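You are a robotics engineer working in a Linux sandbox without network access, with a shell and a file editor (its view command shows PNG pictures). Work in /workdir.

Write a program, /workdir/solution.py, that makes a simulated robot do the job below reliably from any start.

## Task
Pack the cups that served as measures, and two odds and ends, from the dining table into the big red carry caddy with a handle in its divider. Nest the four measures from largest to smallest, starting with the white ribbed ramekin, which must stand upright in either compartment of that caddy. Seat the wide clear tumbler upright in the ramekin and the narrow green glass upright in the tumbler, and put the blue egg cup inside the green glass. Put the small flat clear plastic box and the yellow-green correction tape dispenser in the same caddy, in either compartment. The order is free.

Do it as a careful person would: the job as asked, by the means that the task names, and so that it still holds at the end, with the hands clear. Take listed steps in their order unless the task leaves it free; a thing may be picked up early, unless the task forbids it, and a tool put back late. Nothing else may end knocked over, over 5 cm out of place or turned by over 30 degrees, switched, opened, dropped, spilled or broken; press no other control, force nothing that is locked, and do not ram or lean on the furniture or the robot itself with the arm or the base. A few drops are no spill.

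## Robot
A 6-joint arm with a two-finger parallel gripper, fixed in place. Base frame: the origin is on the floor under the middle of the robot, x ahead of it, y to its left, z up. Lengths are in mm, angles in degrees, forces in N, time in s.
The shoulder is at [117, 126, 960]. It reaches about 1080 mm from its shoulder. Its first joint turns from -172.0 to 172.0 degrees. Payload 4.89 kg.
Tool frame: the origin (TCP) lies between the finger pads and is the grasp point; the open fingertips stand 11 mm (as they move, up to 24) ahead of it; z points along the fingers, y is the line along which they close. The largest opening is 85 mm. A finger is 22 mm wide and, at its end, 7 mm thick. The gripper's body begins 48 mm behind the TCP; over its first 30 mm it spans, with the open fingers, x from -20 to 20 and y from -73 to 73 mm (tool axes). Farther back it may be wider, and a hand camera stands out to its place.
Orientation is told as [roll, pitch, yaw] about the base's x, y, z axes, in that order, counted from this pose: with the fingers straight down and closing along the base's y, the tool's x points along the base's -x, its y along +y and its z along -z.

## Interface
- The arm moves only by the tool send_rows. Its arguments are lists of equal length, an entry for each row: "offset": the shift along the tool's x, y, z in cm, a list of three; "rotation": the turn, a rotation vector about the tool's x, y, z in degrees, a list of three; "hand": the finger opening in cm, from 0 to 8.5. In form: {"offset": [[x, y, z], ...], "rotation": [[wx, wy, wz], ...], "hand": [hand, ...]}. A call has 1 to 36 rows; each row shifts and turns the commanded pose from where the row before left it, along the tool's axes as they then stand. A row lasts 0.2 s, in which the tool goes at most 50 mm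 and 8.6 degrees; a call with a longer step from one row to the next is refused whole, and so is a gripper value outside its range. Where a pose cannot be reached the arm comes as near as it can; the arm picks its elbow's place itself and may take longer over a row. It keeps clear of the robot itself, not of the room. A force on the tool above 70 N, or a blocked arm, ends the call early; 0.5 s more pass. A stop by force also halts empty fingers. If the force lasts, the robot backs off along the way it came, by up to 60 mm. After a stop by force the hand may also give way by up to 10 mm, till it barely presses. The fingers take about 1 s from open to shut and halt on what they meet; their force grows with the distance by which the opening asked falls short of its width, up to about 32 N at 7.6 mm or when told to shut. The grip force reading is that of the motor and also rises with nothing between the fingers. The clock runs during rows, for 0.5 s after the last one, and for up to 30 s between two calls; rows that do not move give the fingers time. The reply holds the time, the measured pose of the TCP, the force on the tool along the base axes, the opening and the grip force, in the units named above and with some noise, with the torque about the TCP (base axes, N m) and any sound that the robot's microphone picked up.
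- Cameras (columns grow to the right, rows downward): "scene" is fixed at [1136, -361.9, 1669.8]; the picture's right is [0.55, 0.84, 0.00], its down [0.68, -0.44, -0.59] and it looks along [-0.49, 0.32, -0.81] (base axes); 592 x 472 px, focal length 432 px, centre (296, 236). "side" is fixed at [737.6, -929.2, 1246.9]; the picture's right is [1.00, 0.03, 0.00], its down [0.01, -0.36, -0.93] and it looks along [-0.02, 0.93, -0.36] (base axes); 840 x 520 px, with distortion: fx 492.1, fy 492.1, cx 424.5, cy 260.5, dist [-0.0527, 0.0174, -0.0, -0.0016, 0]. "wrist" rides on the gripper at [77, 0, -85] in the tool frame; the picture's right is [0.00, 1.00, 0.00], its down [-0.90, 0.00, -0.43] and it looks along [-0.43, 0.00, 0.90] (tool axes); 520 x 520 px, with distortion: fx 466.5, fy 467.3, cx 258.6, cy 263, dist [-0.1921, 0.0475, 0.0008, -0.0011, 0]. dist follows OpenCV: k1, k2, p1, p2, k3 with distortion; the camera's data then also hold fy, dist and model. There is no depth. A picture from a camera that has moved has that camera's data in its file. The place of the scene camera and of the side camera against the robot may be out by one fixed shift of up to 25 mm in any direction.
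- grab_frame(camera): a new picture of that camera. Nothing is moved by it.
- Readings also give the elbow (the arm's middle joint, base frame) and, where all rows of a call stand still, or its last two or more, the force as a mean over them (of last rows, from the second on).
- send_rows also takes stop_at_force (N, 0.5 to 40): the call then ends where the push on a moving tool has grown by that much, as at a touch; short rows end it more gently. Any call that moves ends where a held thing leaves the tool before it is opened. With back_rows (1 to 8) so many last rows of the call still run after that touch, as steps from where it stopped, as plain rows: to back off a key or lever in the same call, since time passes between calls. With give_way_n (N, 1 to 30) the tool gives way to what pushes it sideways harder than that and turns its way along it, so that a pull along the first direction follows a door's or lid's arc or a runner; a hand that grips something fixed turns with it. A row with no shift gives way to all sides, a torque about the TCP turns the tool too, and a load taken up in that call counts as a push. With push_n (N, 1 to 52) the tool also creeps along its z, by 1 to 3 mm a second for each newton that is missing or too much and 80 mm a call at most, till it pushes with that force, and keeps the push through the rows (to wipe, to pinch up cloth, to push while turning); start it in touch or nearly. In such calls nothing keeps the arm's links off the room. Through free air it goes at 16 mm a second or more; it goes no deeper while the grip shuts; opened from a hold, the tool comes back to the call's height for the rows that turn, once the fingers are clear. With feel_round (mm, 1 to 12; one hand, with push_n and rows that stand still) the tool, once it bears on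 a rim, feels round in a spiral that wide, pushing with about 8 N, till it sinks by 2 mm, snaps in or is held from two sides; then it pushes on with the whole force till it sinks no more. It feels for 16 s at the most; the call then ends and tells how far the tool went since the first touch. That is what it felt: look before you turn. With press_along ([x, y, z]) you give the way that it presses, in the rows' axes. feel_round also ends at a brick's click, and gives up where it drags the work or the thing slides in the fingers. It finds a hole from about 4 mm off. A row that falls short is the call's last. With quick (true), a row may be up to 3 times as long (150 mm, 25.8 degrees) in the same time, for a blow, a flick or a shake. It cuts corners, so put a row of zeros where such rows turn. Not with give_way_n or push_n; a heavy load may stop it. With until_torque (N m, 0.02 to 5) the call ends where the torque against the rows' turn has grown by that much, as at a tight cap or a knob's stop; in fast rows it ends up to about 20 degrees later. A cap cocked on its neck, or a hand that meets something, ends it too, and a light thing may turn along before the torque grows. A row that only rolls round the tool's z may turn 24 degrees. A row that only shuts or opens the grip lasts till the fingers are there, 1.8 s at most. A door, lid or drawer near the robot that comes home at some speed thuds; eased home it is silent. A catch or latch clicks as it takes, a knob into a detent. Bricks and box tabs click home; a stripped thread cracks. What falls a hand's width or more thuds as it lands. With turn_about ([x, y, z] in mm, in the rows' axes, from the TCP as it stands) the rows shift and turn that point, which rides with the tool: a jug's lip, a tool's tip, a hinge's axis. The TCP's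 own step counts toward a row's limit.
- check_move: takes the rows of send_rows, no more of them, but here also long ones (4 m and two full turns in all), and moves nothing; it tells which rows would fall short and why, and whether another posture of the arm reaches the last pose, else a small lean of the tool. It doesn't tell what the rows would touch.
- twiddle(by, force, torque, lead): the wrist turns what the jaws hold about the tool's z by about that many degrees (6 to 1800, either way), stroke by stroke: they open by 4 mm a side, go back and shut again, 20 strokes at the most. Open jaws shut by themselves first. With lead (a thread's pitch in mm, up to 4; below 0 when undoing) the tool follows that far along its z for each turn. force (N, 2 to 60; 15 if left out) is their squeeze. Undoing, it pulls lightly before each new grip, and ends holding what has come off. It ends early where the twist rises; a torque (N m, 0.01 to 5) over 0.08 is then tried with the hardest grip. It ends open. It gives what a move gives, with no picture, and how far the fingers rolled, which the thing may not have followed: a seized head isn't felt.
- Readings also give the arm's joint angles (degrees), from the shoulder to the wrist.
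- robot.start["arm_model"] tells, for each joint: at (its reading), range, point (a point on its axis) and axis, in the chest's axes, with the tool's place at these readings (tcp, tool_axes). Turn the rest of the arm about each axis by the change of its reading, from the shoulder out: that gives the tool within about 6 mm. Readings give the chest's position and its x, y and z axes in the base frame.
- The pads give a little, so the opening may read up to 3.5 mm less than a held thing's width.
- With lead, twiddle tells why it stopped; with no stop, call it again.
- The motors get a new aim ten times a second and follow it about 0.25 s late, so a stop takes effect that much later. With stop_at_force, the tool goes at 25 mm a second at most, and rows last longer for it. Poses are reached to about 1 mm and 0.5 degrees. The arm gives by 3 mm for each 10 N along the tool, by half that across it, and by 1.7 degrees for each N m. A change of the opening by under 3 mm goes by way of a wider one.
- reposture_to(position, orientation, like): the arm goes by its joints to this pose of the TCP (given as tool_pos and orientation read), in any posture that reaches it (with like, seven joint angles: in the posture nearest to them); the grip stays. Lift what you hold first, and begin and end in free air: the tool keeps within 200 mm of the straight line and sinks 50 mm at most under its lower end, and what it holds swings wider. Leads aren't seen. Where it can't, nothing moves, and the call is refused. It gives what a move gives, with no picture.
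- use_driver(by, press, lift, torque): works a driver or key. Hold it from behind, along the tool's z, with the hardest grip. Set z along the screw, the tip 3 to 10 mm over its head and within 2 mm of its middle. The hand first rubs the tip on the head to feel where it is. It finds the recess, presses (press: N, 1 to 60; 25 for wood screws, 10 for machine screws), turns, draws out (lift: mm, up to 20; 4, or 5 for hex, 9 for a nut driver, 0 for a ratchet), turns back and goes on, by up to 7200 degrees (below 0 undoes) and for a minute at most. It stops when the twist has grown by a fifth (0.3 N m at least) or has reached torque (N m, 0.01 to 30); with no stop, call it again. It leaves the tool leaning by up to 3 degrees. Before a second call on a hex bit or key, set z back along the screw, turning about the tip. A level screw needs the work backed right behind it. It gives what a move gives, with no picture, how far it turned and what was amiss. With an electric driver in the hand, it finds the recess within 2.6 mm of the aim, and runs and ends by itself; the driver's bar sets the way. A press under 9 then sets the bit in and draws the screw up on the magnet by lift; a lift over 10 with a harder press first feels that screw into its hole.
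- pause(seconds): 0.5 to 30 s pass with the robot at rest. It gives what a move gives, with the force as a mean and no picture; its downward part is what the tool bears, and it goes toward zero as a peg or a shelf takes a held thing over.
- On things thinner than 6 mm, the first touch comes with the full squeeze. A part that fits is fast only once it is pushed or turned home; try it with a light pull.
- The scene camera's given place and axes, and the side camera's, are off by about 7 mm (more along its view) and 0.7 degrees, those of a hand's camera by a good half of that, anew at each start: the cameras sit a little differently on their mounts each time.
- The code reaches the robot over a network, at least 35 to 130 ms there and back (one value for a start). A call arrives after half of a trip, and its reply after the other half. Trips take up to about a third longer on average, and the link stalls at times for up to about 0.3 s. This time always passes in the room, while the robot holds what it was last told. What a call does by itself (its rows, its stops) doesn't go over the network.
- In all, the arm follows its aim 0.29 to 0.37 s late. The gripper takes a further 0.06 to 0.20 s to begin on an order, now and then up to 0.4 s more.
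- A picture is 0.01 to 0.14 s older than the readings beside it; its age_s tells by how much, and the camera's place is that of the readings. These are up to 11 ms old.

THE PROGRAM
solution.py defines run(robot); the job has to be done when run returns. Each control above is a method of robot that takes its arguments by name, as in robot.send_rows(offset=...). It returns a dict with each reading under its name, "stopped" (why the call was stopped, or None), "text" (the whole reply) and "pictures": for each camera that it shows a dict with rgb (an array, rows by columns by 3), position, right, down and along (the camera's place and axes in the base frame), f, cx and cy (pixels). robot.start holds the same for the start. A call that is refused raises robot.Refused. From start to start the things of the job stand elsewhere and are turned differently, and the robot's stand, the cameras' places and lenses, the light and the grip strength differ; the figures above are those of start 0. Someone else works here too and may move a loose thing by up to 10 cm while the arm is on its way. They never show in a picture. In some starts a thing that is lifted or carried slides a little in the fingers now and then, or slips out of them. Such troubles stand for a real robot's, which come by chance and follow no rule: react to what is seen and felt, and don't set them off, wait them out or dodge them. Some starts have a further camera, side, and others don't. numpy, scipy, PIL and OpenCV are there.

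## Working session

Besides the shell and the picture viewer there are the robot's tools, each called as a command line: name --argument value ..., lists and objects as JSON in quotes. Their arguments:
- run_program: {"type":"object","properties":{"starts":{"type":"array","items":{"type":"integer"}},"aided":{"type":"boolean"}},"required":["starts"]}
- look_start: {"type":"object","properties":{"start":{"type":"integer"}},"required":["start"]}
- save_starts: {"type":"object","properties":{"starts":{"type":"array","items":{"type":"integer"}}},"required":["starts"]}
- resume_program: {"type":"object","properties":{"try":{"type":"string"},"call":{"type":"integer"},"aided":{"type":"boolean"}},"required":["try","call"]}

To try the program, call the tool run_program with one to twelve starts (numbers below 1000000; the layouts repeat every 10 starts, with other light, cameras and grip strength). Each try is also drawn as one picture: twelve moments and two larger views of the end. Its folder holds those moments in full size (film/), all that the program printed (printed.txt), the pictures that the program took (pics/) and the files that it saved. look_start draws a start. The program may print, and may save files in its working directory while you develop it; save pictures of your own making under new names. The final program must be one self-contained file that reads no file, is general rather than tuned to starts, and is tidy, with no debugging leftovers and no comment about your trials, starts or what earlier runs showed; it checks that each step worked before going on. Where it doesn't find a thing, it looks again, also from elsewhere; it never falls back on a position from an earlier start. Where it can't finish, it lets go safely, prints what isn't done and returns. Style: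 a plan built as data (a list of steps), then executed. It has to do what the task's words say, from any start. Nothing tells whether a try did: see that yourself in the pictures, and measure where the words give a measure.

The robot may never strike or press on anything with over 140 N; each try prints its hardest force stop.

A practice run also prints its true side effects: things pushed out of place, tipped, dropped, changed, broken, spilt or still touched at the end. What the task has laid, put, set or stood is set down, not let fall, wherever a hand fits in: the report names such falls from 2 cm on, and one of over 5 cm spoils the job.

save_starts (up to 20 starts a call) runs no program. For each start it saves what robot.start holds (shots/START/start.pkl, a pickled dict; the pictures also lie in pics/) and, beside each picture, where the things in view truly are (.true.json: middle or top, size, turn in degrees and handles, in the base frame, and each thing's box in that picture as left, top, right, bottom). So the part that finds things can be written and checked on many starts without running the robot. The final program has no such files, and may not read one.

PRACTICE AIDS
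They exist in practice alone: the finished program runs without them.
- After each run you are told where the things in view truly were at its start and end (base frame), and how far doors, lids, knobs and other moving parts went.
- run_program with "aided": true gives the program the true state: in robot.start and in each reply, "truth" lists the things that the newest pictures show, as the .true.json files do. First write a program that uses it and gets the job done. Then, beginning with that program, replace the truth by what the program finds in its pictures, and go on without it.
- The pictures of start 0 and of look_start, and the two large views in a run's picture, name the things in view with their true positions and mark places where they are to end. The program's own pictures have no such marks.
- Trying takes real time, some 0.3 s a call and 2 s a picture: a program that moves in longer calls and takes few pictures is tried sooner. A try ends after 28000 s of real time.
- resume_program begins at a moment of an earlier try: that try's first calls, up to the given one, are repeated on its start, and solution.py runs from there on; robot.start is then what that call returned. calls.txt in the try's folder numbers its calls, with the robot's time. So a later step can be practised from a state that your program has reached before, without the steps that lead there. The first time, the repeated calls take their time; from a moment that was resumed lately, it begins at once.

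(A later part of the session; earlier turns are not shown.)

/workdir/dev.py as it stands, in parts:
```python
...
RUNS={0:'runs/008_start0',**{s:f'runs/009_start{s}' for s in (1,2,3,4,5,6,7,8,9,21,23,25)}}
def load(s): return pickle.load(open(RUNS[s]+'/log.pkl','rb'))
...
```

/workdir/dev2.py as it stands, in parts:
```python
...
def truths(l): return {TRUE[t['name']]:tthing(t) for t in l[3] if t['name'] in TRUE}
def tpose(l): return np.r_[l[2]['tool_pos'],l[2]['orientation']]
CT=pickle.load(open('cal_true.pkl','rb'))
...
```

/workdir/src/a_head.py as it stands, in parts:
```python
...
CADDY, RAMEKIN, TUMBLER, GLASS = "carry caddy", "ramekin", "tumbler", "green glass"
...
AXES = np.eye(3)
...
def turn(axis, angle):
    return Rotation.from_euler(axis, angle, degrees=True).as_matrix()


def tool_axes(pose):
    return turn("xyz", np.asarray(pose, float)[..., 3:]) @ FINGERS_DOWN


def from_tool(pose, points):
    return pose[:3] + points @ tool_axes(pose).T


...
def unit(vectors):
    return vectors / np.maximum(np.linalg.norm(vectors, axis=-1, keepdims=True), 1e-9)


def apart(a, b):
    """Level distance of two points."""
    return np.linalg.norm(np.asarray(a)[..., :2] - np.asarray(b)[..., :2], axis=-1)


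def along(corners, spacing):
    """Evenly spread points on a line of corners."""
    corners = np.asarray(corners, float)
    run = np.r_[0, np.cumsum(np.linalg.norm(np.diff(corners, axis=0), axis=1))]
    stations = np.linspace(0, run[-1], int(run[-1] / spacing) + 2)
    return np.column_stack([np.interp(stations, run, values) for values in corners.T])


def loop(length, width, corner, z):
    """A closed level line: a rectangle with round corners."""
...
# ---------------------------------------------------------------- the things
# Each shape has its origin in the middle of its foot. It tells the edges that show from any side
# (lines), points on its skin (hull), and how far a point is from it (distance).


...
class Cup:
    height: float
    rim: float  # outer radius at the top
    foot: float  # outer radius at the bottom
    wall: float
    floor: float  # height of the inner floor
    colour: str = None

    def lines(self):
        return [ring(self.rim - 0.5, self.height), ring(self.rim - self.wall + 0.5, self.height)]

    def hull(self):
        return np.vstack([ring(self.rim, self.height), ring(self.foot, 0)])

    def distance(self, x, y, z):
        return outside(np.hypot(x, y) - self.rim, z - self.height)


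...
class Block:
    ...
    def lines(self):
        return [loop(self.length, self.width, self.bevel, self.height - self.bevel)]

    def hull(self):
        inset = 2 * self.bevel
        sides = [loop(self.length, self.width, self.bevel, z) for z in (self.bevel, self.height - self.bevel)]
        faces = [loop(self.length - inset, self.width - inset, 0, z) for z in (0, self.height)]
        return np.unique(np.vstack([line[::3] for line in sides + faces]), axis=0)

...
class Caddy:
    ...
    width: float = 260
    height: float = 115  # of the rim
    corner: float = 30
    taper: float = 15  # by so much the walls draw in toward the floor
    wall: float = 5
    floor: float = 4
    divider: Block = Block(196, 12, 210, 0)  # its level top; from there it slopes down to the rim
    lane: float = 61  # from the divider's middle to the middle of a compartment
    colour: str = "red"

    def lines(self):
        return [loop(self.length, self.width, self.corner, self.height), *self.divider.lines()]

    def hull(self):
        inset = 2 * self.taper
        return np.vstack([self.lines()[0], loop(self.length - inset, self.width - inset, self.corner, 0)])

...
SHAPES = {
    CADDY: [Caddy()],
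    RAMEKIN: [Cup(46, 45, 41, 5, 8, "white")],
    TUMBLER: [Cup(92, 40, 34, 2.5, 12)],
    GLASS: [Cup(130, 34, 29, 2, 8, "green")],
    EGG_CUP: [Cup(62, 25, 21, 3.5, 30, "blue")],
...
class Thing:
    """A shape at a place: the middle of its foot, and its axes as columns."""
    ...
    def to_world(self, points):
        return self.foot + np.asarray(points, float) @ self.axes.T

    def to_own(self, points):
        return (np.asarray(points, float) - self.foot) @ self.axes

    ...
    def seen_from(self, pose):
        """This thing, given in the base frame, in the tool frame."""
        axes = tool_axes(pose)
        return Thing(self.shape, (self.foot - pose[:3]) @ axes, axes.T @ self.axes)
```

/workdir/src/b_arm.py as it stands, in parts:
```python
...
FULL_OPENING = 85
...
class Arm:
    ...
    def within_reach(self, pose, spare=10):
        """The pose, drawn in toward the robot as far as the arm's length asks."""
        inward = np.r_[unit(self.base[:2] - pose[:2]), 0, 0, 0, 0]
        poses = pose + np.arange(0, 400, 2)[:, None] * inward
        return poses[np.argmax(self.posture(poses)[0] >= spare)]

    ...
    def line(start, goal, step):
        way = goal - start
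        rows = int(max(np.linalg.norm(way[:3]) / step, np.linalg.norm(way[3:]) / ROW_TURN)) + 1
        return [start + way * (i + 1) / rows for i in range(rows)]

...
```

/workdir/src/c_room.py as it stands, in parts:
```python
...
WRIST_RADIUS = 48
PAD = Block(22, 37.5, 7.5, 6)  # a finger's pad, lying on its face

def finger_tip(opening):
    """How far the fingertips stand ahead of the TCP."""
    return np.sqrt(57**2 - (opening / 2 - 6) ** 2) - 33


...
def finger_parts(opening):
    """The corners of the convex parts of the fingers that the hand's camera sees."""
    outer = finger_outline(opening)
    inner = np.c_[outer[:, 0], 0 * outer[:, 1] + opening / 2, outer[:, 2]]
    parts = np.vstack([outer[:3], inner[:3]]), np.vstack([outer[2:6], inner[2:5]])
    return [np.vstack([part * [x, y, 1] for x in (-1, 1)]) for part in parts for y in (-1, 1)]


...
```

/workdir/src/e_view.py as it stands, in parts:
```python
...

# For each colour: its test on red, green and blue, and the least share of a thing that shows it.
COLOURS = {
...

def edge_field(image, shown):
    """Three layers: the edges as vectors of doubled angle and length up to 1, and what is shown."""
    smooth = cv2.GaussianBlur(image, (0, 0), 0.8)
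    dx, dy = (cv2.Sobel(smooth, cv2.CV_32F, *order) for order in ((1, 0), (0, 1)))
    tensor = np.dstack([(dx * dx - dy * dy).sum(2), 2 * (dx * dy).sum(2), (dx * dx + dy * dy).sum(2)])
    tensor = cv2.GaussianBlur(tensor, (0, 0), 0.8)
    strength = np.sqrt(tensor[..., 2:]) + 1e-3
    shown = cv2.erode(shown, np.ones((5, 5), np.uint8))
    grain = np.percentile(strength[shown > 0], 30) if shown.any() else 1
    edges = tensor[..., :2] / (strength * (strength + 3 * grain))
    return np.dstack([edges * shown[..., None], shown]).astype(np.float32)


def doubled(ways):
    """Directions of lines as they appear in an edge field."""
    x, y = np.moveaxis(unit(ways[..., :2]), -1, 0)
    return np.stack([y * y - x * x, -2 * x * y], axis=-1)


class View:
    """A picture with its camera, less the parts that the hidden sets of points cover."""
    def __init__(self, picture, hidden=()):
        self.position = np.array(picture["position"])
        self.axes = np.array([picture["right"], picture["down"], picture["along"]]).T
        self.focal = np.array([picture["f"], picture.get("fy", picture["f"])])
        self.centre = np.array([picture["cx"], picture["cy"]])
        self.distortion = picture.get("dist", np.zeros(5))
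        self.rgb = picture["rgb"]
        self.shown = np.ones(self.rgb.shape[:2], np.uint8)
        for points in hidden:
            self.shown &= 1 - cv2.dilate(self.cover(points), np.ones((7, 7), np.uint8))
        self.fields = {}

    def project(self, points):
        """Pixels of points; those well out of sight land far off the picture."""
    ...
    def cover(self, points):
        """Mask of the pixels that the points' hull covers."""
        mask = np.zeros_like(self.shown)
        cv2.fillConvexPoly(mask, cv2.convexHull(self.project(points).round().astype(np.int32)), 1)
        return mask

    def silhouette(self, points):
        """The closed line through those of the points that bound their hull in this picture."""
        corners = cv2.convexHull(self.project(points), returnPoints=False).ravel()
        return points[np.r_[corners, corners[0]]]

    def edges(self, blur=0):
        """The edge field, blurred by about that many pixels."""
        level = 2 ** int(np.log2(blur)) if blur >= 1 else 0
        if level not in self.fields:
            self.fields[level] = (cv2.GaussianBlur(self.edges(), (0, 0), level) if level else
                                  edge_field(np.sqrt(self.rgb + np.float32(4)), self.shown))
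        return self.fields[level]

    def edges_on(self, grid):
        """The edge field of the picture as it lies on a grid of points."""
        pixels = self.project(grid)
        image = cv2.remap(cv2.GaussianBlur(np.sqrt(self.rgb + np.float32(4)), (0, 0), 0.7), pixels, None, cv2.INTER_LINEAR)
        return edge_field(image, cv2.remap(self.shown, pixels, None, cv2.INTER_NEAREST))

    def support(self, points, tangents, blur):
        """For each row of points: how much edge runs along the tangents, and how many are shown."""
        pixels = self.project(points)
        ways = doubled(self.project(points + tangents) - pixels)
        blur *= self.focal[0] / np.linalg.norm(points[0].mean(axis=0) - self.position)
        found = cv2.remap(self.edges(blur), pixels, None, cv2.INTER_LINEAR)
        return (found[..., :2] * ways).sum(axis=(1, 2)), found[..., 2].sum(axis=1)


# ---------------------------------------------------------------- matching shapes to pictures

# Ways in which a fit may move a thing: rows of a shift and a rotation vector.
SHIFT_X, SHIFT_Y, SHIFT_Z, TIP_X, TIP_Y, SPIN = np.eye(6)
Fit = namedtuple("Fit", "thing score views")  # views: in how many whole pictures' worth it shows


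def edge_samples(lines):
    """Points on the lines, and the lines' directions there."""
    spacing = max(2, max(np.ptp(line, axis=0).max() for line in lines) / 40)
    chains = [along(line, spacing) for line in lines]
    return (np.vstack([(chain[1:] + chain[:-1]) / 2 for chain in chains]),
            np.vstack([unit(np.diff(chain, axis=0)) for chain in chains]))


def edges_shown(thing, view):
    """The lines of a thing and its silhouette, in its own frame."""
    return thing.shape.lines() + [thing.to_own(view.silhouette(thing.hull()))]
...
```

View /workdir/v/a.png

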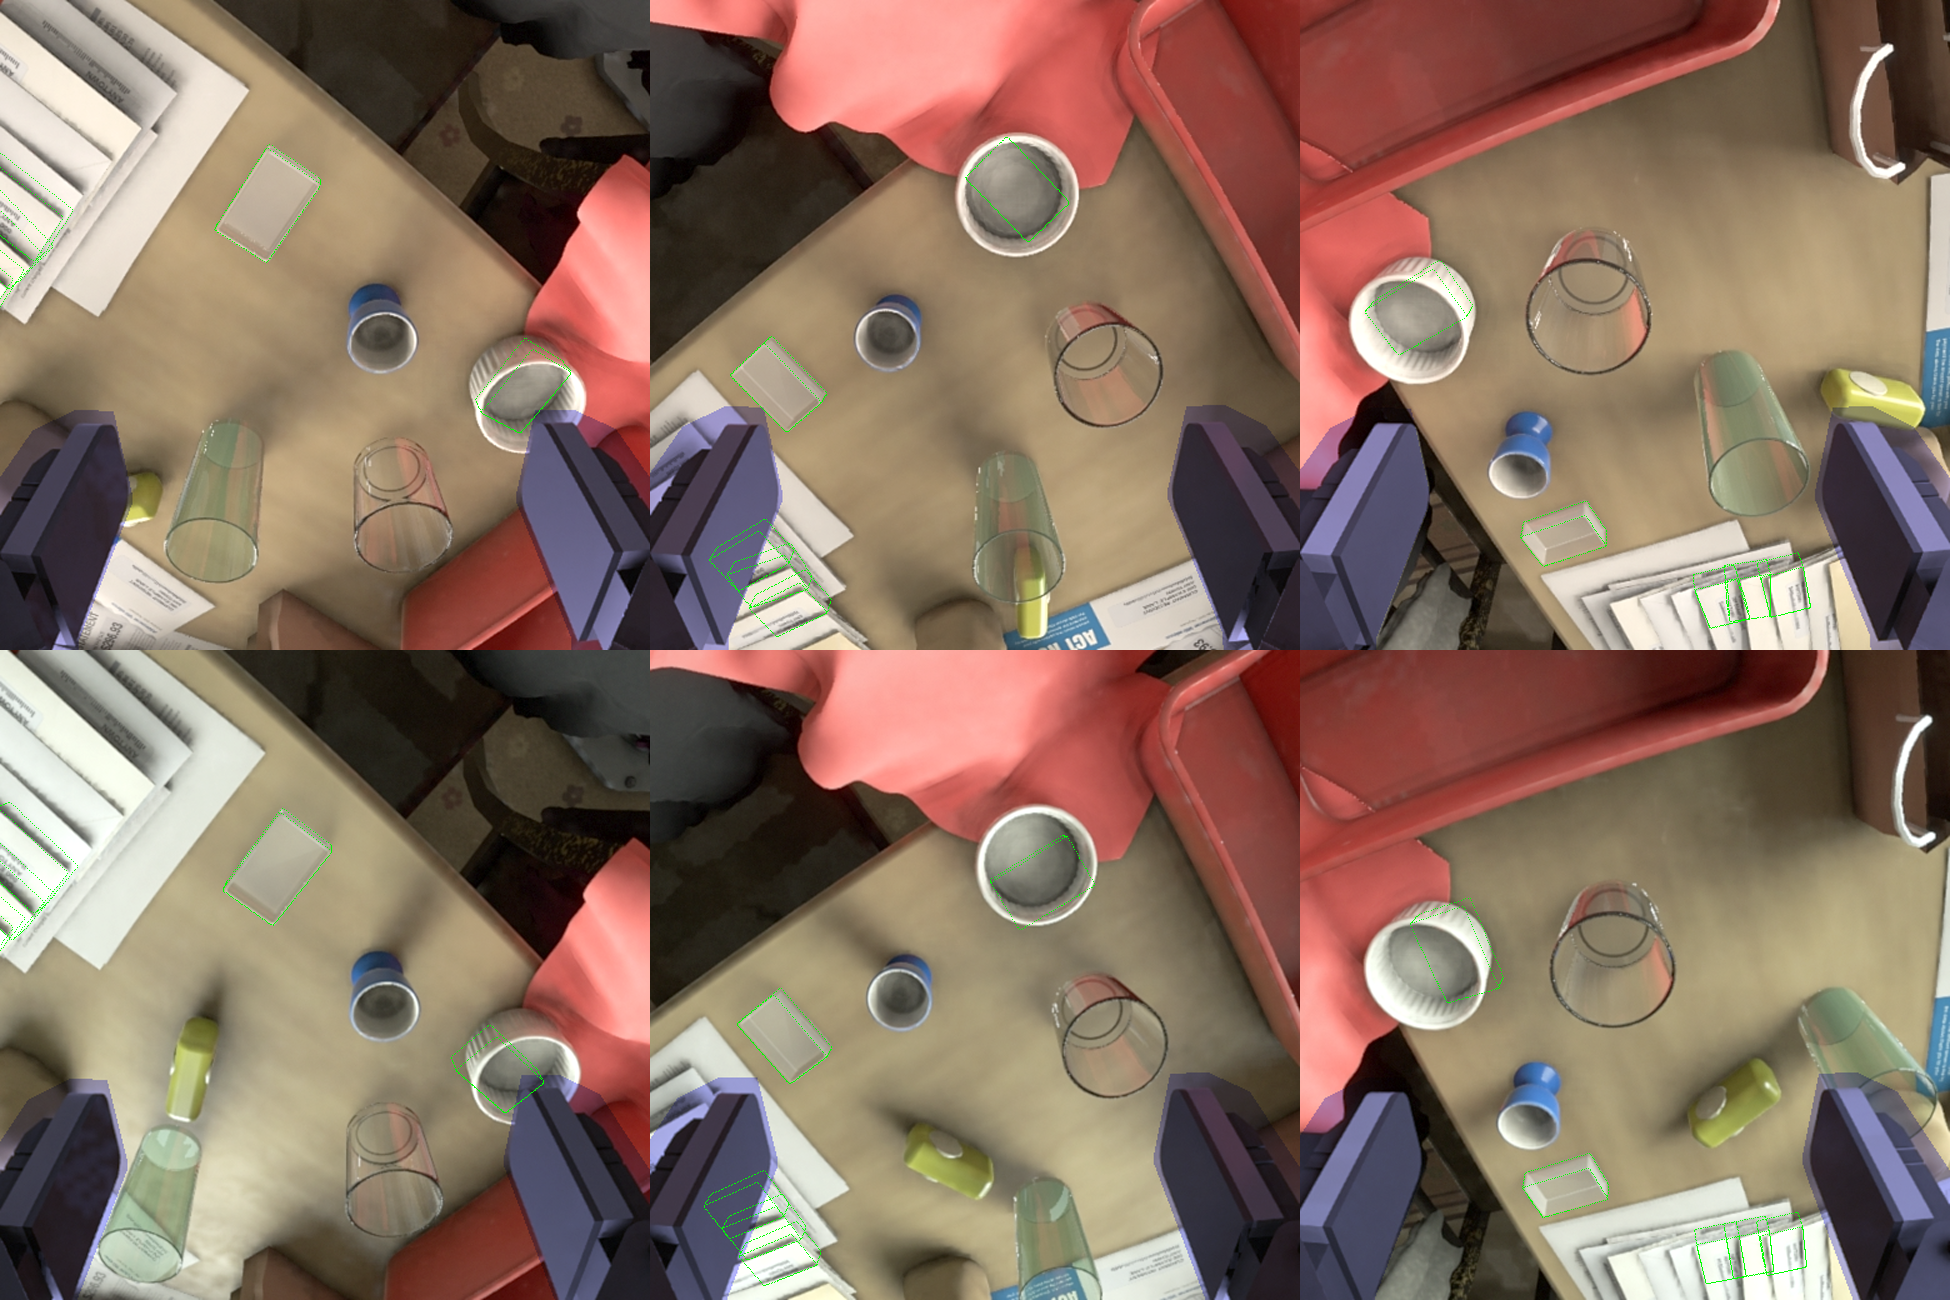

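```bash
cd /workdir; sed -i 's/^PAD = Block(22, 37.5, 7.5, 6)/PAD = Block(22, 37.5, 6.5, 5)/' src/c_room.py
python3 - <<'EOF'
s=open('src/e_view.py').read()
a=s.index("    def edges(self, blur=0):")
s=s[:a]+'''    def edges(self, blur=0):
        """The edge field, blurred by about that many pixels."""
        level = 2 ** int(np.log2(blur)) if blur >= 1 else 0
        if level not in self.fields:
            self.fields[level] = (cv2.GaussianBlur(self.edges(), (0, 0), level) if level else
                                  edge_field(self.rgb, self.shown))
        return self.fields[level]

    def laid_on(self, grid, colour):
        """The edge field of the picture as it lies on a grid of points, and where it has the colour."""
        pixels = self.project(grid)
        rgb = cv2.remap(cv2.GaussianBlur(self.rgb, (0, 0), 0.7), pixels, None, cv2.INTER_LINEAR)
        edges = edge_field(rgb, cv2.remap(self.shown, pixels, None, cv2.INTER_NEAREST))
        return np.dstack([edges, edges[..., 2] * colour.test(*cv2.split(rgb))])

    def support(self, points, tangents, blur=0):
        """For rows of points: how much edge runs along each one's tangent, and whether it is shown."""
        pixels = self.project(points)
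        ways = doubled(self.project(points + tangents) - pixels)
        blur *= self.focal[0] / np.linalg.norm(points[0].mean(axis=0) - self.position)
        found = cv2.remap(self.edges(blur), pixels, None, cv2.INTER_LINEAR)
        return np.array([(found[..., :2] * ways).sum(axis=2), found[..., 2]])


# ---------------------------------------------------------------- matching shapes to pictures

# Ways in which a fit may move a thing: a shift and a rotation vector in one row.
SHIFT_X, SHIFT_Y, SHIFT_Z, TIP_X, TIP_Y, SPIN = np.eye(6)
SHIFTS = [SHIFT_X, SHIFT_Y, SHIFT_Z]

# The score is the mean edge along a thing's lines, lengthwise or crosswise, whichever is less.
# Shown tells in how many whole pictures' worth it is in sight; colour is 1 where it just has enough.
Match = namedtuple("Match", "score shown colour")


def edge_samples(lines):
    """Points on the lines, and the lines' directions there."""
    spacing = max(2, max(np.ptp(line, axis=0).max() for line in lines) / 40)
    chains = [along(line, spacing) for line in lines]
    return (np.vstack([(chain[1:] + chain[:-1]) / 2 for chain in chains]),
            np.vstack([unit(np.diff(chain, axis=0)) for chain in chains]))


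def edges_shown(thing, view):
    """The lines of a thing and its silhouette, in its own frame."""
    return thing.shape.lines() + [thing.to_own(view.silhouette(thing.hull()))]


def pad_edges(hand, view):
    """The edges of the open fingers' pads, in the tool frame."""
    face = loop(PAD.length, PAD.width, PAD.bevel, 0)[:, [0, 2, 1]]
    face += [0, FULL_OPENING / 2, finger_tip(FULL_OPENING) - PAD.width / 2]
    inner, outer = face[-2:21] if False else face[np.r_[-2:21]], face[np.r_[-2:8]] + [0, PAD.height, 0]
    return [line * [1, y, 1] for line in (inner, outer) for y in (-1, 1)]


def fit(thing, views, freedom, step, edges=edges_shown):
    """Moves a thing, in ever smaller steps, to where its edges meet those of the pictures."""
    if not isinstance(thing.shape, Cup):
        freedom = freedom + [SPIN] * (edges is edges_shown)
    moves = np.array(list(product((0, -1, 1), repeat=len(freedom)))) @ np.array(freedom)
    size = np.linalg.norm(thing.hull() - thing.middle, axis=1).mean()
    while step > 0.15:
        samples = [edge_samples(edges(thing, view)) for view in views]
        for _ in range(6):
            spins = Rotation.from_rotvec(moves[:, 3:] * step / size).as_matrix()
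            feet = thing.middle + moves[:, :3] * step + spins @ (thing.foot - thing.middle)
            turned = (spins @ thing.axes).transpose(0, 2, 1)
            edge, shown = sum(view.support(feet[:, None] + points @ turned, tangents @ turned, 0.7 * step).mean(axis=2)
                              for view, (points, tangents) in zip(views, samples))
            best = np.argmax(edge / (shown + 0.1))
            thing = Thing(thing.shape, feet[best], turned[best].T)
            if best == 0:
                break
        step /= 2
    return thing


def match(thing, views):
    """How well the pictures show a thing at its place."""
    sums, pixels = np.zeros((2, 2)), []
    for view in views:
        points, tangents = edge_samples(edges_shown(thing, view))
        lengthwise = abs(tangents[:, 0]) > abs(tangents[:, 1])
        support = view.support(thing.to_world(points)[None], tangents[None] @ thing.axes.T)[:, 0]
        sums += [support[:, part].mean(axis=1) for part in (lengthwise, ~lengthwise)]
        pixels.append(view.rgb[view.cover(thing.hull()) & view.shown > 0])
    edge, shown = sums.T
    coloured = thing.shape.colour.test(*np.vstack(pixels).T)
    share = coloured.sum() / max(len(coloured), 1)
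    return Match(min(edge / (shown + 0.1)), shown.mean(), share / thing.shape.colour.share)


def candidates(shape, views, centre, radius, count=5):
    """Where around the centre, standing at its height, the pictures show the shape's top edge best."""
    points, tangents = edge_samples(shape.lines()[:1])
    size = apart(points, [0, 0]).max()
    pixel = max(2, size / 50)
    half = int(size / pixel) + 2
    steps = np.arange(-radius - size, radius + size, pixel)
    grid = centre + np.dstack(np.broadcast_arrays(steps, steps[:, None], points[0, 2]))
    *layers, coloured = cv2.split(sum(view.laid_on(grid, shape.colour) for view in views))
    best, best_yaw = np.zeros((2, *grid.shape[:2]))
    for yaw in [0] if isinstance(shape, Cup) else np.arange(0, 180, np.degrees(2.5 * pixel / size)):
        axes = turn("z", yaw)
        columns, rows, _ = ((points @ axes.T / pixel).round().astype(int) + half).T
        ways = doubled(tangents @ axes.T)
        kernel = np.zeros((2 * half + 1, 2 * half + 1, 3), np.float32)
        np.add.at(kernel, (rows, columns), np.c_[ways - ways.mean(axis=0), np.ones(len(rows))] / len(rows))
        a, b, shown = (cv2.filter2D(layer, -1, part, borderType=cv2.BORDER_CONSTANT)
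                       for layer, part in zip(layers, cv2.split(kernel)))
        score = (a + b) / (shown + 1)
        best_yaw[score > best] = yaw
        best = np.maximum(best, score)
    window = (2 * half, 2 * half)
    best *= cv2.blur(coloured, window) > cv2.blur(layers[2], window) * shape.colour.share / 3
    peaks = np.argwhere((best == cv2.dilate(best, np.ones((15, 15)))) & (best > 0.08) & (apart(grid, centre) < radius))
    peaks = sorted(map(tuple, peaks), key=lambda peak: -best[peak])[:count]
    return [Thing(shape, np.r_[grid[peak][:2], centre[2]], turn("z", best_yaw[peak])) for peak in peaks]


# ---------------------------------------------------------------- the hand's camera

Shot = namedtuple("Shot", "picture pose opening")
LENS, LENS_SLANT = np.array([77.0, 0.0, -85.0]), 25.5  # in the tool frame


class Eye:
    """The hand's camera, and by how much it sits otherwise than it is said to."""

    def __init__(self, arm):
        self.arm = arm
        self.shift, self.spin = np.zeros(3), AXES

    def shoot(self):
        picture = self.arm.robot.grab_frame(camera="wrist")["pictures"]["wrist"]
        return Shot(picture, self.arm.pose, self.arm.width)

    def view(self, shot):
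        axes, tcp = tool_axes(shot.pose), shot.pose[:3]
        spin = axes @ self.spin @ axes.T
        camera = {way: spin @ shot.picture[way] for way in ("right", "down", "along")}
        camera["position"] = tcp + spin @ (shot.picture["position"] + axes @ self.shift - tcp)
        return View({**shot.picture, **camera}, [from_tool(shot.pose, part) for part in finger_parts(shot.opening)])

    def viewpoint(self, target, yaw, slant, height):
        """A pose at that height from which the camera sees the target that far off the plumb line."""
        pose = np.array([0, 0, height, 0, (LENS_SLANT - slant) / 2, yaw])
        lens = from_tool(pose, LENS)
        back = turn("z", yaw)[:, 0] * (lens[2] - target[2]) * np.tan(np.radians(slant))
        pose[:2] = (target - back - lens)[:2]
        return self.arm.within_reach(pose)

    def learn_shift(self, shots):
        """From where the open fingers stand in the pictures."""
        pose = shots[0].pose
        views = [View({**shots[0].picture, "rgb": shot.picture["rgb"]}) for shot in shots]
        hand = fit(Thing(PAD, pose[:3], tool_axes(pose)), views, SHIFTS, 4, pad_edges)
        self.shift = -hand.seen_from(pose).foot

    def learn_spin(self, shots, cups):
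        """From how the pictures disagree on where the cups are."""
        sightings = []
        for shot in shots:
            view = self.view(shot)
            for index, cup in enumerate(cups):
                seen = fit(cup, [view], SHIFTS, 3)
                score, shown, _ = match(seen, [view])
                if score > 0.45 and shown > 0.9:
                    ray = unit(seen.top - view.position)
                    weight = AXES - 0.9 * np.outer(ray, ray)
                    sightings.append((index, shot.pose, seen.seen_from(shot.pose).top, weight))

        def misfit(values):
            spin, tops = Rotation.from_rotvec(values[:3], degrees=True), values[3:].reshape(-1, 3)
            return np.concatenate([values[:3]] + [weight @ (from_tool(pose, spin.apply(top)) - tops[index])
                                                  for index, pose, top, weight in sightings])

        guess = np.concatenate([np.zeros(3)] + [cup.top for cup in cups])
        values = least_squares(misfit, guess, loss="soft_l1", f_scale=0.5).x
        self.spin = Rotation.from_rotvec(values[:3], degrees=True).as_matrix() @ self.spin


'''
s=s.replace("face[-2:21] if False else ","")
a=s.index("# For each colour: its test"); b=s.index("def edge_field")
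s=s[:a]+"\n"+s[b:]
s=s.replace('''def edge_field(image, shown):''','def edge_field(rgb, shown):').replace("cv2.GaussianBlur(image, (0, 0), 0.8)","cv2.GaussianBlur(np.sqrt(rgb + 2), (0, 0), 0.8)")
s=s.replace('self.rgb = picture["rgb"]','self.rgb = picture["rgb"] + np.float32(2)')
open('src/e_view.py','w').write(s)
s=open('src/a_head.py').read()
s=s.replace('''# Each shape has its origin in the middle of its foot. It tells the edges that show from any side
# (lines), points on its skin (hull), and how far a point is from it (distance).
''','''
# A test on red, green and blue, and the least share of a thing's pixels that passes it.
Colour = namedtuple("Colour", "test share")
RED = Colour(lambda r, g, b: (r > 1.4 * g) & (r > 1.4 * b), 0.4)
WHITE = Colour(lambda r, g, b: (r < 1.2 * g) & (abs(b - g) < 0.17 * g), 0.3)
GREEN = Colour(lambda r, g, b: (g > 0.92 * r) & (b < 0.95 * g), 0.2)
BLUE = Colour(lambda r, g, b: (b > 1.35 * r) & (b > 1.15 * g), 0.03)
LIME = Colour(lambda r, g, b: (g > 0.88 * r) & (b < 0.6 * g), 0.3)
CLEAR = Colour(lambda r, g, b: r >= 0, 0.5)

# Each shape has its origin in the middle of its foot. It tells the edges that show from any side
# (lines), points on its skin (hull), and how far a point is from it (distance).
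''').replace('colour: str = None','colour: Colour = CLEAR').replace('colour: str = "red"','colour: Colour = RED')
for c in('white','green','blue','lime'): s=s.replace(f'"{c}")',c.upper()+')')
open('src/a_head.py','w').write(s)
EOF
cat >> dev2.py <<'EOF'
def shot(l): return Shot(l[1],tpose(l),l[2]['gripper_width'])
def ms(m): return f'{m.score:.2f}/{m.shown:.1f}/c{m.colour:.1f}'
def err(t,T): return f'e{(t.middle-T.middle).round(1)}'+('' if isinstance(t.shape,Cup) else f' y{(t.yaw-T.yaw+90)%180-90:.1f}')
EOF
cat > t_all.py <<'EOF'
from dev2 import *
cal={}
for s in RUNS:
    L=load(s); T=truths(L[0]); [T.setdefault(k,v) for l in L[1:7] for k,v in truths(l).items()]
    eye=Eye(None); shots=[shot(l) for l in L[1:7]]; eye.learn_shift(shots[:3]); views=[eye.view(x) for x in shots]
    c=np.r_[T[CADDY].foot[:2],755]
    cs=[fit(c,views,SHIFTS,8) for c in candidates(SHAPES[CADDY][0],views,c,300,2)]
    print('start',s,'caddy',[(ms(match(c,views)),err(c,T[CADDY])) for c in cs]); table=cs[0].foot[2]
    mid=np.mean([t.foot for t in T.values()],0); mid[2]=table; found={}
    for n in T:
        if n==CADDY: continue
        F=[fit(c,views,SHIFTS[:2],3) for c in candidates(SHAPES[n][0],views,mid,450)]; M=[match(f,views) for f in F]
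        txt=[('*' if apart(f.foot,T[n].foot)<8 else '')+ms(m) for f,m in zip(F,M) if m.colour>.5 or apart(f.foot,T[n].foot)<8]
        if F: found[n]=F[np.argmax([m.score for m in M])]
        print(f'  {n:16}',' '.join(txt),err(found[n],T[n]))
    t0=time.time(); eye.learn_spin(shots,[f for f in found.values() if isinstance(f.shape,Cup)]); views=[eye.view(x) for x in shots]
    print('  spin',(Rotation.from_matrix(eye.spin).as_rotvec(degrees=True)@tool_axes(shots[0].pose).T@Rc(shots[0].picture).T),CT[s][3:],round(time.time()-t0,1),'s')
    found[CADDY]=cs[0]
    print('  ',*[err(fit(f,views,SHIFTS,3),T[n]) for n,f in found.items()])
    cal[s]=(eye.shift,eye.spin)
pickle.dump(cal,open('cal_own.pkl','wb'))
EOF
python3 t_all.py
```

```text
start 0 caddy [('0.61/2.5/c2.4', 'e[ 0.8 -0.3  0.2] y0.5'), ('0.31/0.8/c0.6', 'e[ 23.1 259.4  -3.5] y0.1')]
  ramekin          *0.73/5.7/c3.0 0.25/5.3/c2.3 0.06/2.2/c3.3 0.12/2.6/c0.5 0.13/2.2/c2.7 e[ 0.9 -1.9 -0.8]
  tumbler          *0.71/5.1/c2.0 0.30/5.5/c2.0 0.45/1.1/c2.0 0.24/2.3/c2.0 0.11/2.6/c2.0 e[-0.2 -0.4  1.2]
  green glass      0.33/4.8/c0.9 *0.51/2.3/c3.7 0.17/3.9/c0.7 0.12/5.2/c1.7 0.26/5.2/c3.0 e[0.4 0.4 1.2]
  egg cup          *0.74/4.0/c12.2 0.08/4.0/c0.6 0.04/2.0/c1.5 e[ 0.3 -1.6  1.2]
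  clear box        *0.67/4.0/c2.0 0.25/2.5/c2.0 0.14/5.8/c2.0 0.12/3.5/c2.0 0.23/1.8/c2.0 e[ 1.2 -2.8  1.2] y0.2
  correction tape  *0.52/4.2/c2.1 *0.52/4.2/c2.1 0.08/4.0/c0.9 0.01/4.0/c0.6 e[0.4 0.7 1.8] y0.1
  spin [0.21 0.24 0.53] [0.13 0.22 0.51] 0.9 s
   e[ 0.2 -0.1 -0.2] e[-0.8 -0.4 -0.6] e[ 0.2 -0.2 -0.1] e[ 0.3 -0.1 -0.2] e[ 0.1 -0.7  0.5] y-0.3 e[ 0.9  0.5 -0.7] y0.4 e[ 0.   0.9 -0.9] y-0.0
start 1 caddy [('0.60/2.7/c2.4', 'e[ 1.6 -0.1  0.5] y0.4'), ('0.10/2.7/c2.4', 'e[-70.4  -0.3   0.5] y0.1')]
  ramekin          *0.76/5.7/c2.8 0.21/3.4/c2.5 0.23/5.6/c0.7 0.05/2.1/c3.3 0.11/2.1/c0.7 e[ 1.  -1.7 -0.5]
  tumbler          *0.65/5.4/c2.0 0.26/1.3/c2.0 0.26/5.4/c2.0 0.19/1.9/c2.0 0.21/2.3/c2.0 e[-0.5 -0.2  1.5]
  green glass      *0.53/3.2/c4.4 0.23/4.8/c1.8 e[-0.7  0.3  1.5]
  egg cup          *0.71/4.0/c11.1 0.18/1.2/c14.6 0.17/2.5/c2.6 0.10/2.0/c6.4 e[ 0.4 -1.2  1.5]
  clear box        *0.51/3.8/c2.0 0.11/5.9/c2.0 0.31/1.8/c2.0 0.21/2.5/c2.0 0.15/1.9/c2.0 e[ 0.6 -1.2  1.5] y0.2
  correction tape  *0.44/4.7/c2.2 0.24/4.7/c1.2 0.24/4.7/c1.2 0.05/4.3/c1.4 e[0.1 0.4 2. ] y0.2
  spin [0.26 0.2  0.41] [0.14 0.09 0.44] 0.9 s
   e[ 0.  -0.2 -0.7] e[-0.7 -0.4 -1.7] e[-0.2  0.1 -0.2] e[ 0.  -0.1 -0.6] e[-0.5  0.1  0.4] y-0.3 e[ 1.3  0.  -2.3] y0.2 e[ 2.7  4.1 -6.6] y0.1
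start 2 caddy [('0.59/2.8/c2.4', 'e[ 0.3  0.1 -1.5] y0.0'), ('0.10/2.8/c2.2', 'e[47.4 50.7  0.8] y-89.9')]
  ramekin          *0.76/5.8/c3.0 0.30/1.4/c0.8 0.21/5.4/c1.2 0.15/1.6/c0.8 0.06/1.6/c1.9 e[ 0.1 -1.  -2.5]
  tumbler          *0.64/5.2/c2.0 0.31/5.5/c2.0 0.25/1.5/c2.0 0.15/3.3/c2.0 0.18/1.2/c2.0 e[-1.4 -0.5 -0.5]
  green glass      0.30/4.9/c1.7 *0.41/3.5/c4.4 0.09/3.9/c2.4 0.08/5.1/c2.3 e[-1.6 -1.2 -0.5]
  egg cup          *0.70/4.0/c12.6 0.05/1.6/c15.5 0.13/3.3/c2.0 0.13/3.8/c1.7 e[-1.1 -0.4 -0.5]
  clear box        *0.62/3.7/c2.0 0.16/6.0/c2.0 0.16/2.4/c2.0 0.12/3.1/c2.0 0.19/1.1/c2.0 e[-1.4 -1.5 -0.5] y0.2
  correction tape  *0.47/4.4/c2.2 *0.47/4.4/c2.2 e[-2.3  0.7  0. ] y-0.9
  spin [-0.07  0.41 -0.05] [-0.12  0.21  0.11] 0.8 s
   e[ 0.4  0.7 -0.2] e[-0.6  0.4 -0.9] e[-0.3  1.4  0.1] e[ 0.4  0.7 -0.5] e[0.4 0.3 0.6] y-0.0 e[ 0.5  1.6 -0.6] y-0.2 e[-0.2  1.4 -0.4] y0.1
start 3 caddy [('0.66/2.6/c2.4', 'e[ 0.4 -0.7 -0.5] y-0.1'), ('0.29/0.9/c0.6', 'e[205.1 167.   -9. ] y-0.3')]
  ramekin          *0.79/5.8/c2.9 0.37/1.2/c1.0 0.25/5.6/c0.8 0.20/2.0/c0.8 e[ 0.9 -1.4 -1.5]
  tumbler          *0.69/5.4/c2.0 0.31/5.6/c2.0 0.16/2.8/c2.0 0.28/2.1/c2.0 0.30/1.8/c2.0 e[-0.5  0.3  0.5]
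  green glass      *0.61/4.3/c4.2 0.25/5.0/c2.8 0.10/3.9/c0.7 0.23/5.5/c0.9 e[ 0.5 -0.7  0.5]
  egg cup          *0.76/4.0/c10.6 0.13/2.0/c4.9 0.07/4.8/c2.5 0.22/1.0/c1.2 e[ 0.5 -0.4  0.5]
  clear box        *0.65/3.9/c2.0 0.19/6.0/c2.0 0.09/2.4/c2.0 0.22/2.7/c2.0 0.11/2.5/c2.0 e[ 0.2 -0.8  0.5] y-0.5
  correction tape  *0.42/3.6/c1.8 0.21/4.1/c0.8 0.00/2.8/c1.1 0.01/2.7/c1.0 e[ 0.5 -0.9  1. ] y-0.4
  spin [ 0.05 -0.04  0.01] [ 0.07  0.04 -0.03] 0.8 s
   e[ 0.5 -0.8 -0.2] e[-0.6  0.1 -1.4] e[ 0.1 -0.9  0.3] e[ 0.2 -0.5 -0.4] e[-0.1 -0.6  0.7] y-0.5 e[ 1.  -2.8 -2.6] y-0.6 e[ 0.2 -0.7 -1.1] y0.0
start 4 caddy [('0.64/2.6/c2.5', 'e[ 0.8 -0.9 -0.2] y0.1'), ('0.17/2.7/c2.2', 'e[-46.4  49.4   5. ] y90.0')]
  ramekin          *0.76/5.6/c2.8 0.40/1.0/c0.6 0.25/1.1/c0.9 0.03/2.1/c1.9 e[ 1.3 -1.2 -1.2]
  tumbler          *0.60/5.0/c2.0 0.29/5.4/c2.0 0.26/1.2/c2.0 0.22/2.3/c2.0 0.22/2.0/c2.0 e[-0.5 -0.7  0.8]
  green glass      *0.53/3.9/c4.1 0.24/5.0/c1.9 0.20/2.6/c2.4 0.08/5.1/c0.6 e[-0.2 -1.7  0.8]
  egg cup          *0.72/4.0/c11.1 0.03/2.0/c3.0 0.10/3.7/c1.0 0.09/3.3/c0.5 e[-0.2 -1.2  0.8]
  clear box        *0.68/3.9/c2.0 0.14/5.7/c2.0 0.15/2.3/c2.0 0.27/2.6/c2.0 0.13/2.9/c2.0 e[-0.4 -0.7  0.8] y-0.4
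  correction tape  *0.53/4.0/c2.5 0.06/3.2/c0.9 0.06/3.2/c0.5 e[-1.2 -1.   1.2] y0.9
  spin [ 0.24  0.33 -0.05] [ 0.26  0.27 -0.1 ] 0.9 s
   e[-0.2  0.1 -0.3] e[-1.   0.3  0.9] e[ 0.   0.3 -0.4] e[ 0.2  0.3 -0.2] e[-0.   0.7  0. ] y-0.2 e[ 0.5  0.5 -1.4] y1.1 e[-0.1  1.4 -1.4] y-0.0
start 5 caddy [('0.61/2.6/c2.5', 'e[ 1.9 -0.3 -6.2] y-0.1'), ('0.15/2.5/c2.4', 'e[-80.8  -0.3  -6.5] y0.1')]
  ramekin          *0.73/5.8/c2.8 0.25/1.2/c0.7 0.18/2.2/c1.0 0.14/1.6/c3.3 0.07/2.0/c3.3 e[-0.1 -2.3 -7.2]
  tumbler          *0.64/5.2/c2.0 0.33/5.5/c2.0 0.22/2.1/c2.0 0.15/1.8/c2.0 0.13/2.8/c2.0 e[-0.  -2.4 -5.2]
  green glass      0.33/4.8/c2.2 *0.53/4.1/c3.5 0.17/3.7/c0.5 0.16/2.9/c2.4 0.10/1.5/c2.8 e[ 0.4 -3.2 -5.2]
  egg cup          *0.66/4.0/c9.8 0.07/1.3/c9.0 0.18/2.4/c1.0 0.16/1.8/c4.2 0.10/2.7/c10.2 e[-1.  -2.4 -5.2]
  clear box        *0.55/3.9/c2.0 0.24/2.3/c2.0 0.16/6.0/c2.0 0.35/1.7/c2.0 0.14/3.2/c2.0 e[-2.1 -3.5 -5.2] y-0.0
  correction tape  *0.37/3.1/c1.7 0.12/2.4/c1.5 -0.02/3.6/c0.7 e[-2.2 -4.4 -4.8] y3.3
  spin [-0.41  0.5  -0.05] [-0.26  0.43 -0.05] 0.9 s
   e[ 1.  -0.6 -0.5] e[-0.2 -0.7  0. ] e[ 0.2 -0.6  0.9] e[ 0.7 -0.5  0. ] e[ 0.4 -0.1  1.1] y-0.3 e[ 1.6 -3.6 -2.7] y1.1 e[ 0.6  0.2 -1.2] y-0.0
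start 6 caddy [('0.65/2.5/c2.4', 'e[-0.9  2.1 -2.8] y0.1'), ('0.28/0.8/c0.6', 'e[ 24.4 264.7 -10.8] y-0.1')]
  ramekin          *0.80/5.7/c3.0 0.27/5.5/c1.1 0.11/2.5/c0.6 0.14/2.1/c2.3 0.27/1.0/c1.0 e[ 0.1  0.3 -3.8]
  tumbler          *0.70/5.1/c2.0 0.29/5.5/c2.0 0.15/2.5/c2.0 0.20/2.4/c2.0 0.20/2.0/c2.0 e[-0.7  0.9 -1.8]
  green glass      *0.60/3.5/c4.9 0.31/4.9/c1.8 0.20/3.7/c0.6 0.10/5.3/c1.6 e[ 1.8  1.6 -1.8]
  egg cup          *0.75/4.0/c12.2 0.02/4.0/c1.6 0.01/1.3/c14.1 e[ 0.2  0.9 -1.8]
  clear box        *0.70/4.0/c2.0 0.10/5.9/c2.0 0.15/3.0/c2.0 0.13/3.6/c2.0 0.16/2.1/c2.0 e[ 0.6  0.4 -1.8] y0.2
  correction tape  *0.56/3.7/c2.1 0.03/3.6/c0.8 0.14/3.8/c1.2 e[ 1.   2.9 -1.2] y2.9
  spin [-0.14 -0.12  0.41] [-0.12 -0.2   0.32] 0.7 s
   e[ 0.1  0.7 -0.8] e[-0.9  0.2 -0.8] e[ 0.1  0.4 -0.4] e[-0.   0.7 -0.6] e[-0.5  1.  -0.1] y-0.3 e[ 1.   0.3 -1.4] y1.9 e[ 0.1  1.6 -1.6] y-0.2
start 7 caddy [('0.63/2.7/c2.4', 'e[ 0.9  1.  -5.5] y0.4'), ('0.27/0.9/c0.6', 'e[ 30.8 262.  -11.2] y0.8')]
  ramekin          *0.71/5.8/c2.8 0.15/2.1/c0.6 0.13/2.1/c1.1 0.08/1.9/c3.3 0.09/1.5/c3.3 e[ 1.3 -3.4 -6.5]
  tumbler          *0.59/5.4/c2.0 0.23/2.4/c2.0 0.16/2.7/c2.0 0.26/5.6/c2.0 0.33/1.2/c2.0 e[ 0.4 -2.2 -4.5]
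  green glass      *0.46/3.0/c4.6 0.13/4.0/c0.8 0.24/4.9/c3.1 0.07/1.7/c1.6 e[ 3.1 -1.6 -4.5]
  egg cup          *0.66/4.0/c10.8 0.06/3.3/c1.3 0.19/1.0/c0.9 0.14/2.3/c0.9 -0.03/1.4/c9.1 e[ 0.2 -2.9 -4.5]
  clear box        *0.49/4.0/c2.0 0.20/2.3/c2.0 0.11/5.9/c2.0 0.15/3.1/c2.0 0.28/2.7/c2.0 e[ 0.5 -5.8 -4.5] y0.2
  correction tape  *0.43/4.0/c2.4 0.02/4.0/c0.7 e[ 0.4 -2.3 -4. ] y0.6
  spin [-0.29  0.51  0.65] [-0.2   0.4   0.62] 0.9 s
   e[ 1.2 -0.   0.2] e[-0.4 -0.7  0.8] e[ 0.3 -0.3  1.9] e[ 1.  -0.1  0.8] e[ 0.4 -1.   1.3] y-0.0 e[0.8 0.3 0.5] y-0.6 e[ 1.1  1.  -0.1] y-0.1
start 8 caddy [('0.60/2.7/c2.5', 'e[ 0.1 -0.6 -1.5] y-0.2'), ('0.14/2.7/c2.2', 'e[-49.8  55.4   0.8] y89.6')]
  ramekin          *0.79/5.8/c3.0 0.25/5.3/c1.4 0.13/2.6/c0.5 0.14/1.3/c2.9 0.34/1.4/c0.7 e[-0.3 -0.5 -2.5]
  tumbler          *0.63/5.4/c2.0 0.32/5.5/c2.0 0.16/2.9/c2.0 0.22/2.0/c2.0 0.20/2.1/c2.0 e[-2.  -1.3 -0.5]
  green glass      *0.49/3.5/c4.4 0.21/2.7/c3.3 0.14/2.8/c2.2 e[-1.7 -2.5 -0.5]
  egg cup          *0.73/4.0/c12.2 0.09/1.4/c16.5 0.01/2.0/c16.1 -0.02/1.5/c17.4 e[-1.5 -0.4 -0.5]
  clear box        *0.66/3.7/c2.0 0.17/5.9/c2.0 0.21/2.7/c2.0 0.17/1.7/c2.0 0.22/2.4/c2.0 e[-2.6 -0.1 -0.5] y-0.5
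  correction tape  *0.48/3.8/c2.5 0.03/4.3/c1.0 e[-2.7 -0.9  0. ] y-1.2
  spin [-0.06  0.2  -0.36] [-0.11  0.24 -0.32] 0.8 s
   e[-0.5 -0.3 -0.2] e[-1.5 -1.  -1.4] e[-0.7 -0.5 -0.3] e[-0.8 -0.2 -0.3] e[-1.1  0.5  0.6] y-0.3 e[-0.5  0.6 -1.5] y-1.4 e[-0.4  0.3 -1.1] y0.1
start 9 caddy [('0.65/2.7/c2.4', 'e[-1.3  0.9 -2.8] y0.4'), ('0.12/2.7/c2.4', 'e[-78.6   0.4  -2.2] y0.2')]
  ramekin          *0.79/5.8/c2.9 0.19/2.1/c0.9 0.27/5.7/c2.2 0.22/1.0/c1.8 e[-0.5 -0.6 -3.8]
  tumbler          *0.69/5.6/c2.0 0.22/2.8/c2.0 0.24/2.2/c2.0 0.30/1.1/c2.0 0.27/2.1/c2.0 e[-0.7  0.5 -1.8]
  green glass      *0.50/2.5/c3.7 0.23/5.0/c0.5 0.11/1.3/c1.5 0.05/5.5/c0.6 e[ 0.6  1.4 -1.8]
  egg cup          *0.72/4.0/c12.0 0.13/1.9/c4.2 0.15/3.3/c1.0 e[ 0.  -0.2 -1.8]
  clear box        *0.66/4.0/c2.0 0.07/2.5/c2.0 0.17/6.0/c2.0 0.10/2.5/c2.0 0.20/2.8/c2.0 e[ 0.2 -0.6 -1.8] y-0.0
  correction tape  *0.51/4.9/c2.2 0.15/4.7/c1.4 e[ 0.6  0.5 -1.2] y1.5
  spin [-0.22 -0.05  0.33] [-0.23 -0.16  0.34] 0.7 s
   e[-0.1 -0.  -0.6] e[-0.7 -0.4 -1. ] e[ 0.  -0.3  0.3] e[ 0.  -0.2 -0.4] e[-0.3  0.1  0.3] y-0.3 e[ 0.8 -0.4 -0.7] y1.5 e[-0.2  0.7 -0.9] y-0.0
start 21 caddy [('0.66/2.6/c2.4', 'e[ 0.9  0.9 -1.5] y-0.1'), ('0.26/1.1/c0.7', 'e[ 53.7 261.4  -7.8] y-1.0')]
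  ramekin          *0.79/5.8/c2.9 0.23/5.6/c1.6 0.30/1.1/c1.1 0.12/1.9/c3.3 e[ 0.7 -0.2 -2.5]
  tumbler          *0.70/5.5/c2.0 0.19/2.9/c2.0 0.30/1.3/c2.0 0.31/5.5/c2.0 0.14/1.9/c2.0 e[-0.7 -0.4 -0.5]
  green glass      *0.55/2.9/c3.9 0.10/1.3/c1.3 0.06/2.1/c0.8 0.18/5.5/c0.8 e[ 0.6 -1.2 -0.5]
  egg cup          *0.73/4.0/c11.0 0.14/2.4/c2.6 0.15/1.2/c14.6 0.06/1.9/c6.1 e[-0.2  0.1 -0.5]
  clear box        *0.62/3.9/c2.0 0.02/1.6/c2.0 0.21/2.5/c2.0 0.12/6.0/c2.0 0.23/2.1/c2.0 e[-1.   0.  -0.5] y-0.5
  correction tape  *0.47/4.7/c2.1 0.27/4.9/c1.3 -0.01/4.4/c0.7 0.04/4.5/c1.4 e[ 0.4 -0.3  0. ] y-0.3
  spin [-0.07  0.01 -0.06] [-0.15 -0.02 -0.15] 0.7 s
   e[ 0.1  0.1 -0.1] e[-0.5 -0.4 -0.5] e[-0.2 -0.6  0.8] e[ 0.2  0.1 -0.5] e[-0.6  0.2  0.4] y-0.5 e[ 1.4 -0.3 -1.3] y-0.5 e[ 0.9  0.9 -0.9] y-0.1
start 23 caddy [('0.61/2.8/c2.5', 'e[-0.7 -0.8 -1.2] y0.1'), ('0.15/2.7/c2.2', 'e[63.9  6.   4.2] y89.7')]
  ramekin          *0.75/5.7/c2.9 0.23/1.7/c0.8 0.09/1.0/c2.0 0.14/2.2/c3.3 0.18/2.3/c0.7 e[-0.6 -2.1 -2.2]
  tumbler          *0.57/5.3/c2.0 0.30/5.4/c2.0 0.19/3.0/c2.0 0.12/2.0/c2.0 0.20/2.4/c2.0 e[-2.1  0.1 -0.2]
  green glass      *0.55/4.4/c4.8 0.29/4.8/c0.5 0.26/2.4/c3.5 e[-1.  -0.4 -0.2]
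  egg cup          *0.68/4.0/c12.2 0.12/1.6/c12.5 0.07/2.1/c12.8 0.08/4.8/c2.8 0.02/2.9/c4.4 e[-2.  -0.3 -0.2]
  clear box        *0.62/3.8/c2.0 0.14/5.8/c2.0 0.28/1.8/c2.0 0.10/1.9/c2.0 0.14/2.3/c2.0 e[-2.1 -1.5 -0.2] y-0.2
  correction tape  *0.39/3.5/c1.7 0.15/3.9/c0.7 0.11/4.2/c0.7 e[-3.   1.4  0.2] y-2.3
  spin [0.02 0.42 0.1 ] [0.03 0.46 0.2 ] 0.8 s
   e[ 0.5 -0.6 -0.4] e[-0.6  0.8 -1.6] e[0.3 0.3 0.1] e[-0.2  0.1 -0.1] e[ 0.1 -0.3  0.7] y-0.2 e[ 0.3 -1.2 -2. ] y-1.4 e[ 0.4  0.5 -1.1] y-0.1
start 25 caddy [('0.57/2.6/c2.4', 'e[ 4.6 -0.2 -2.5] y0.3'), ('0.27/1.0/c0.6', 'e[ 55.5 259.3 -26.8] y-0.1')]
  ramekin          *0.69/5.8/c2.8 0.11/2.2/c1.5 0.10/2.0/c3.3 0.09/1.9/c3.3 e[ 1.9 -3.6 -3.5]
  tumbler          *0.59/5.3/c2.0 0.31/5.6/c2.0 0.12/2.5/c2.0 0.19/2.5/c2.0 0.20/2.1/c2.0 e[ 0.3 -2.6 -1.5]
  green glass      0.32/4.9/c2.5 *0.48/4.2/c4.2 0.15/4.0/c0.8 0.15/2.9/c2.6 0.08/5.3/c1.0 e[-1.2 -3.7 -1.5]
  egg cup          *0.61/4.0/c10.3 0.06/1.6/c9.6 0.18/1.0/c1.2 0.07/2.0/c0.6 e[-1.2 -2.6 -1.5]
  clear box        *0.44/4.0/c2.0 0.11/6.0/c2.0 0.32/1.7/c2.0 0.20/2.2/c2.0 0.25/2.8/c2.0 e[-3.  -3.1 -1.5] y-0.2
  correction tape  *0.32/3.2/c1.7 0.08/3.2/c0.5 0.04/1.9/c0.8 e[-1.3 -5.2 -1. ] y-2.6
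  spin [ 0.23  0.81 -0.12] [ 0.15  0.67 -0.05] 0.8 s
   e[ 0.4  0.7 -0.9] e[-0.8  0.4 -0.6] e[ 0.3  0.6 -0.6] e[ 0.1  0.8 -1.1] e[-0.   1.2 -0.6] y-0.2 e[ 1.1 -0.9 -3.8] y1.8 e[ 0.5  1.5 -1.6] y-0.2
```

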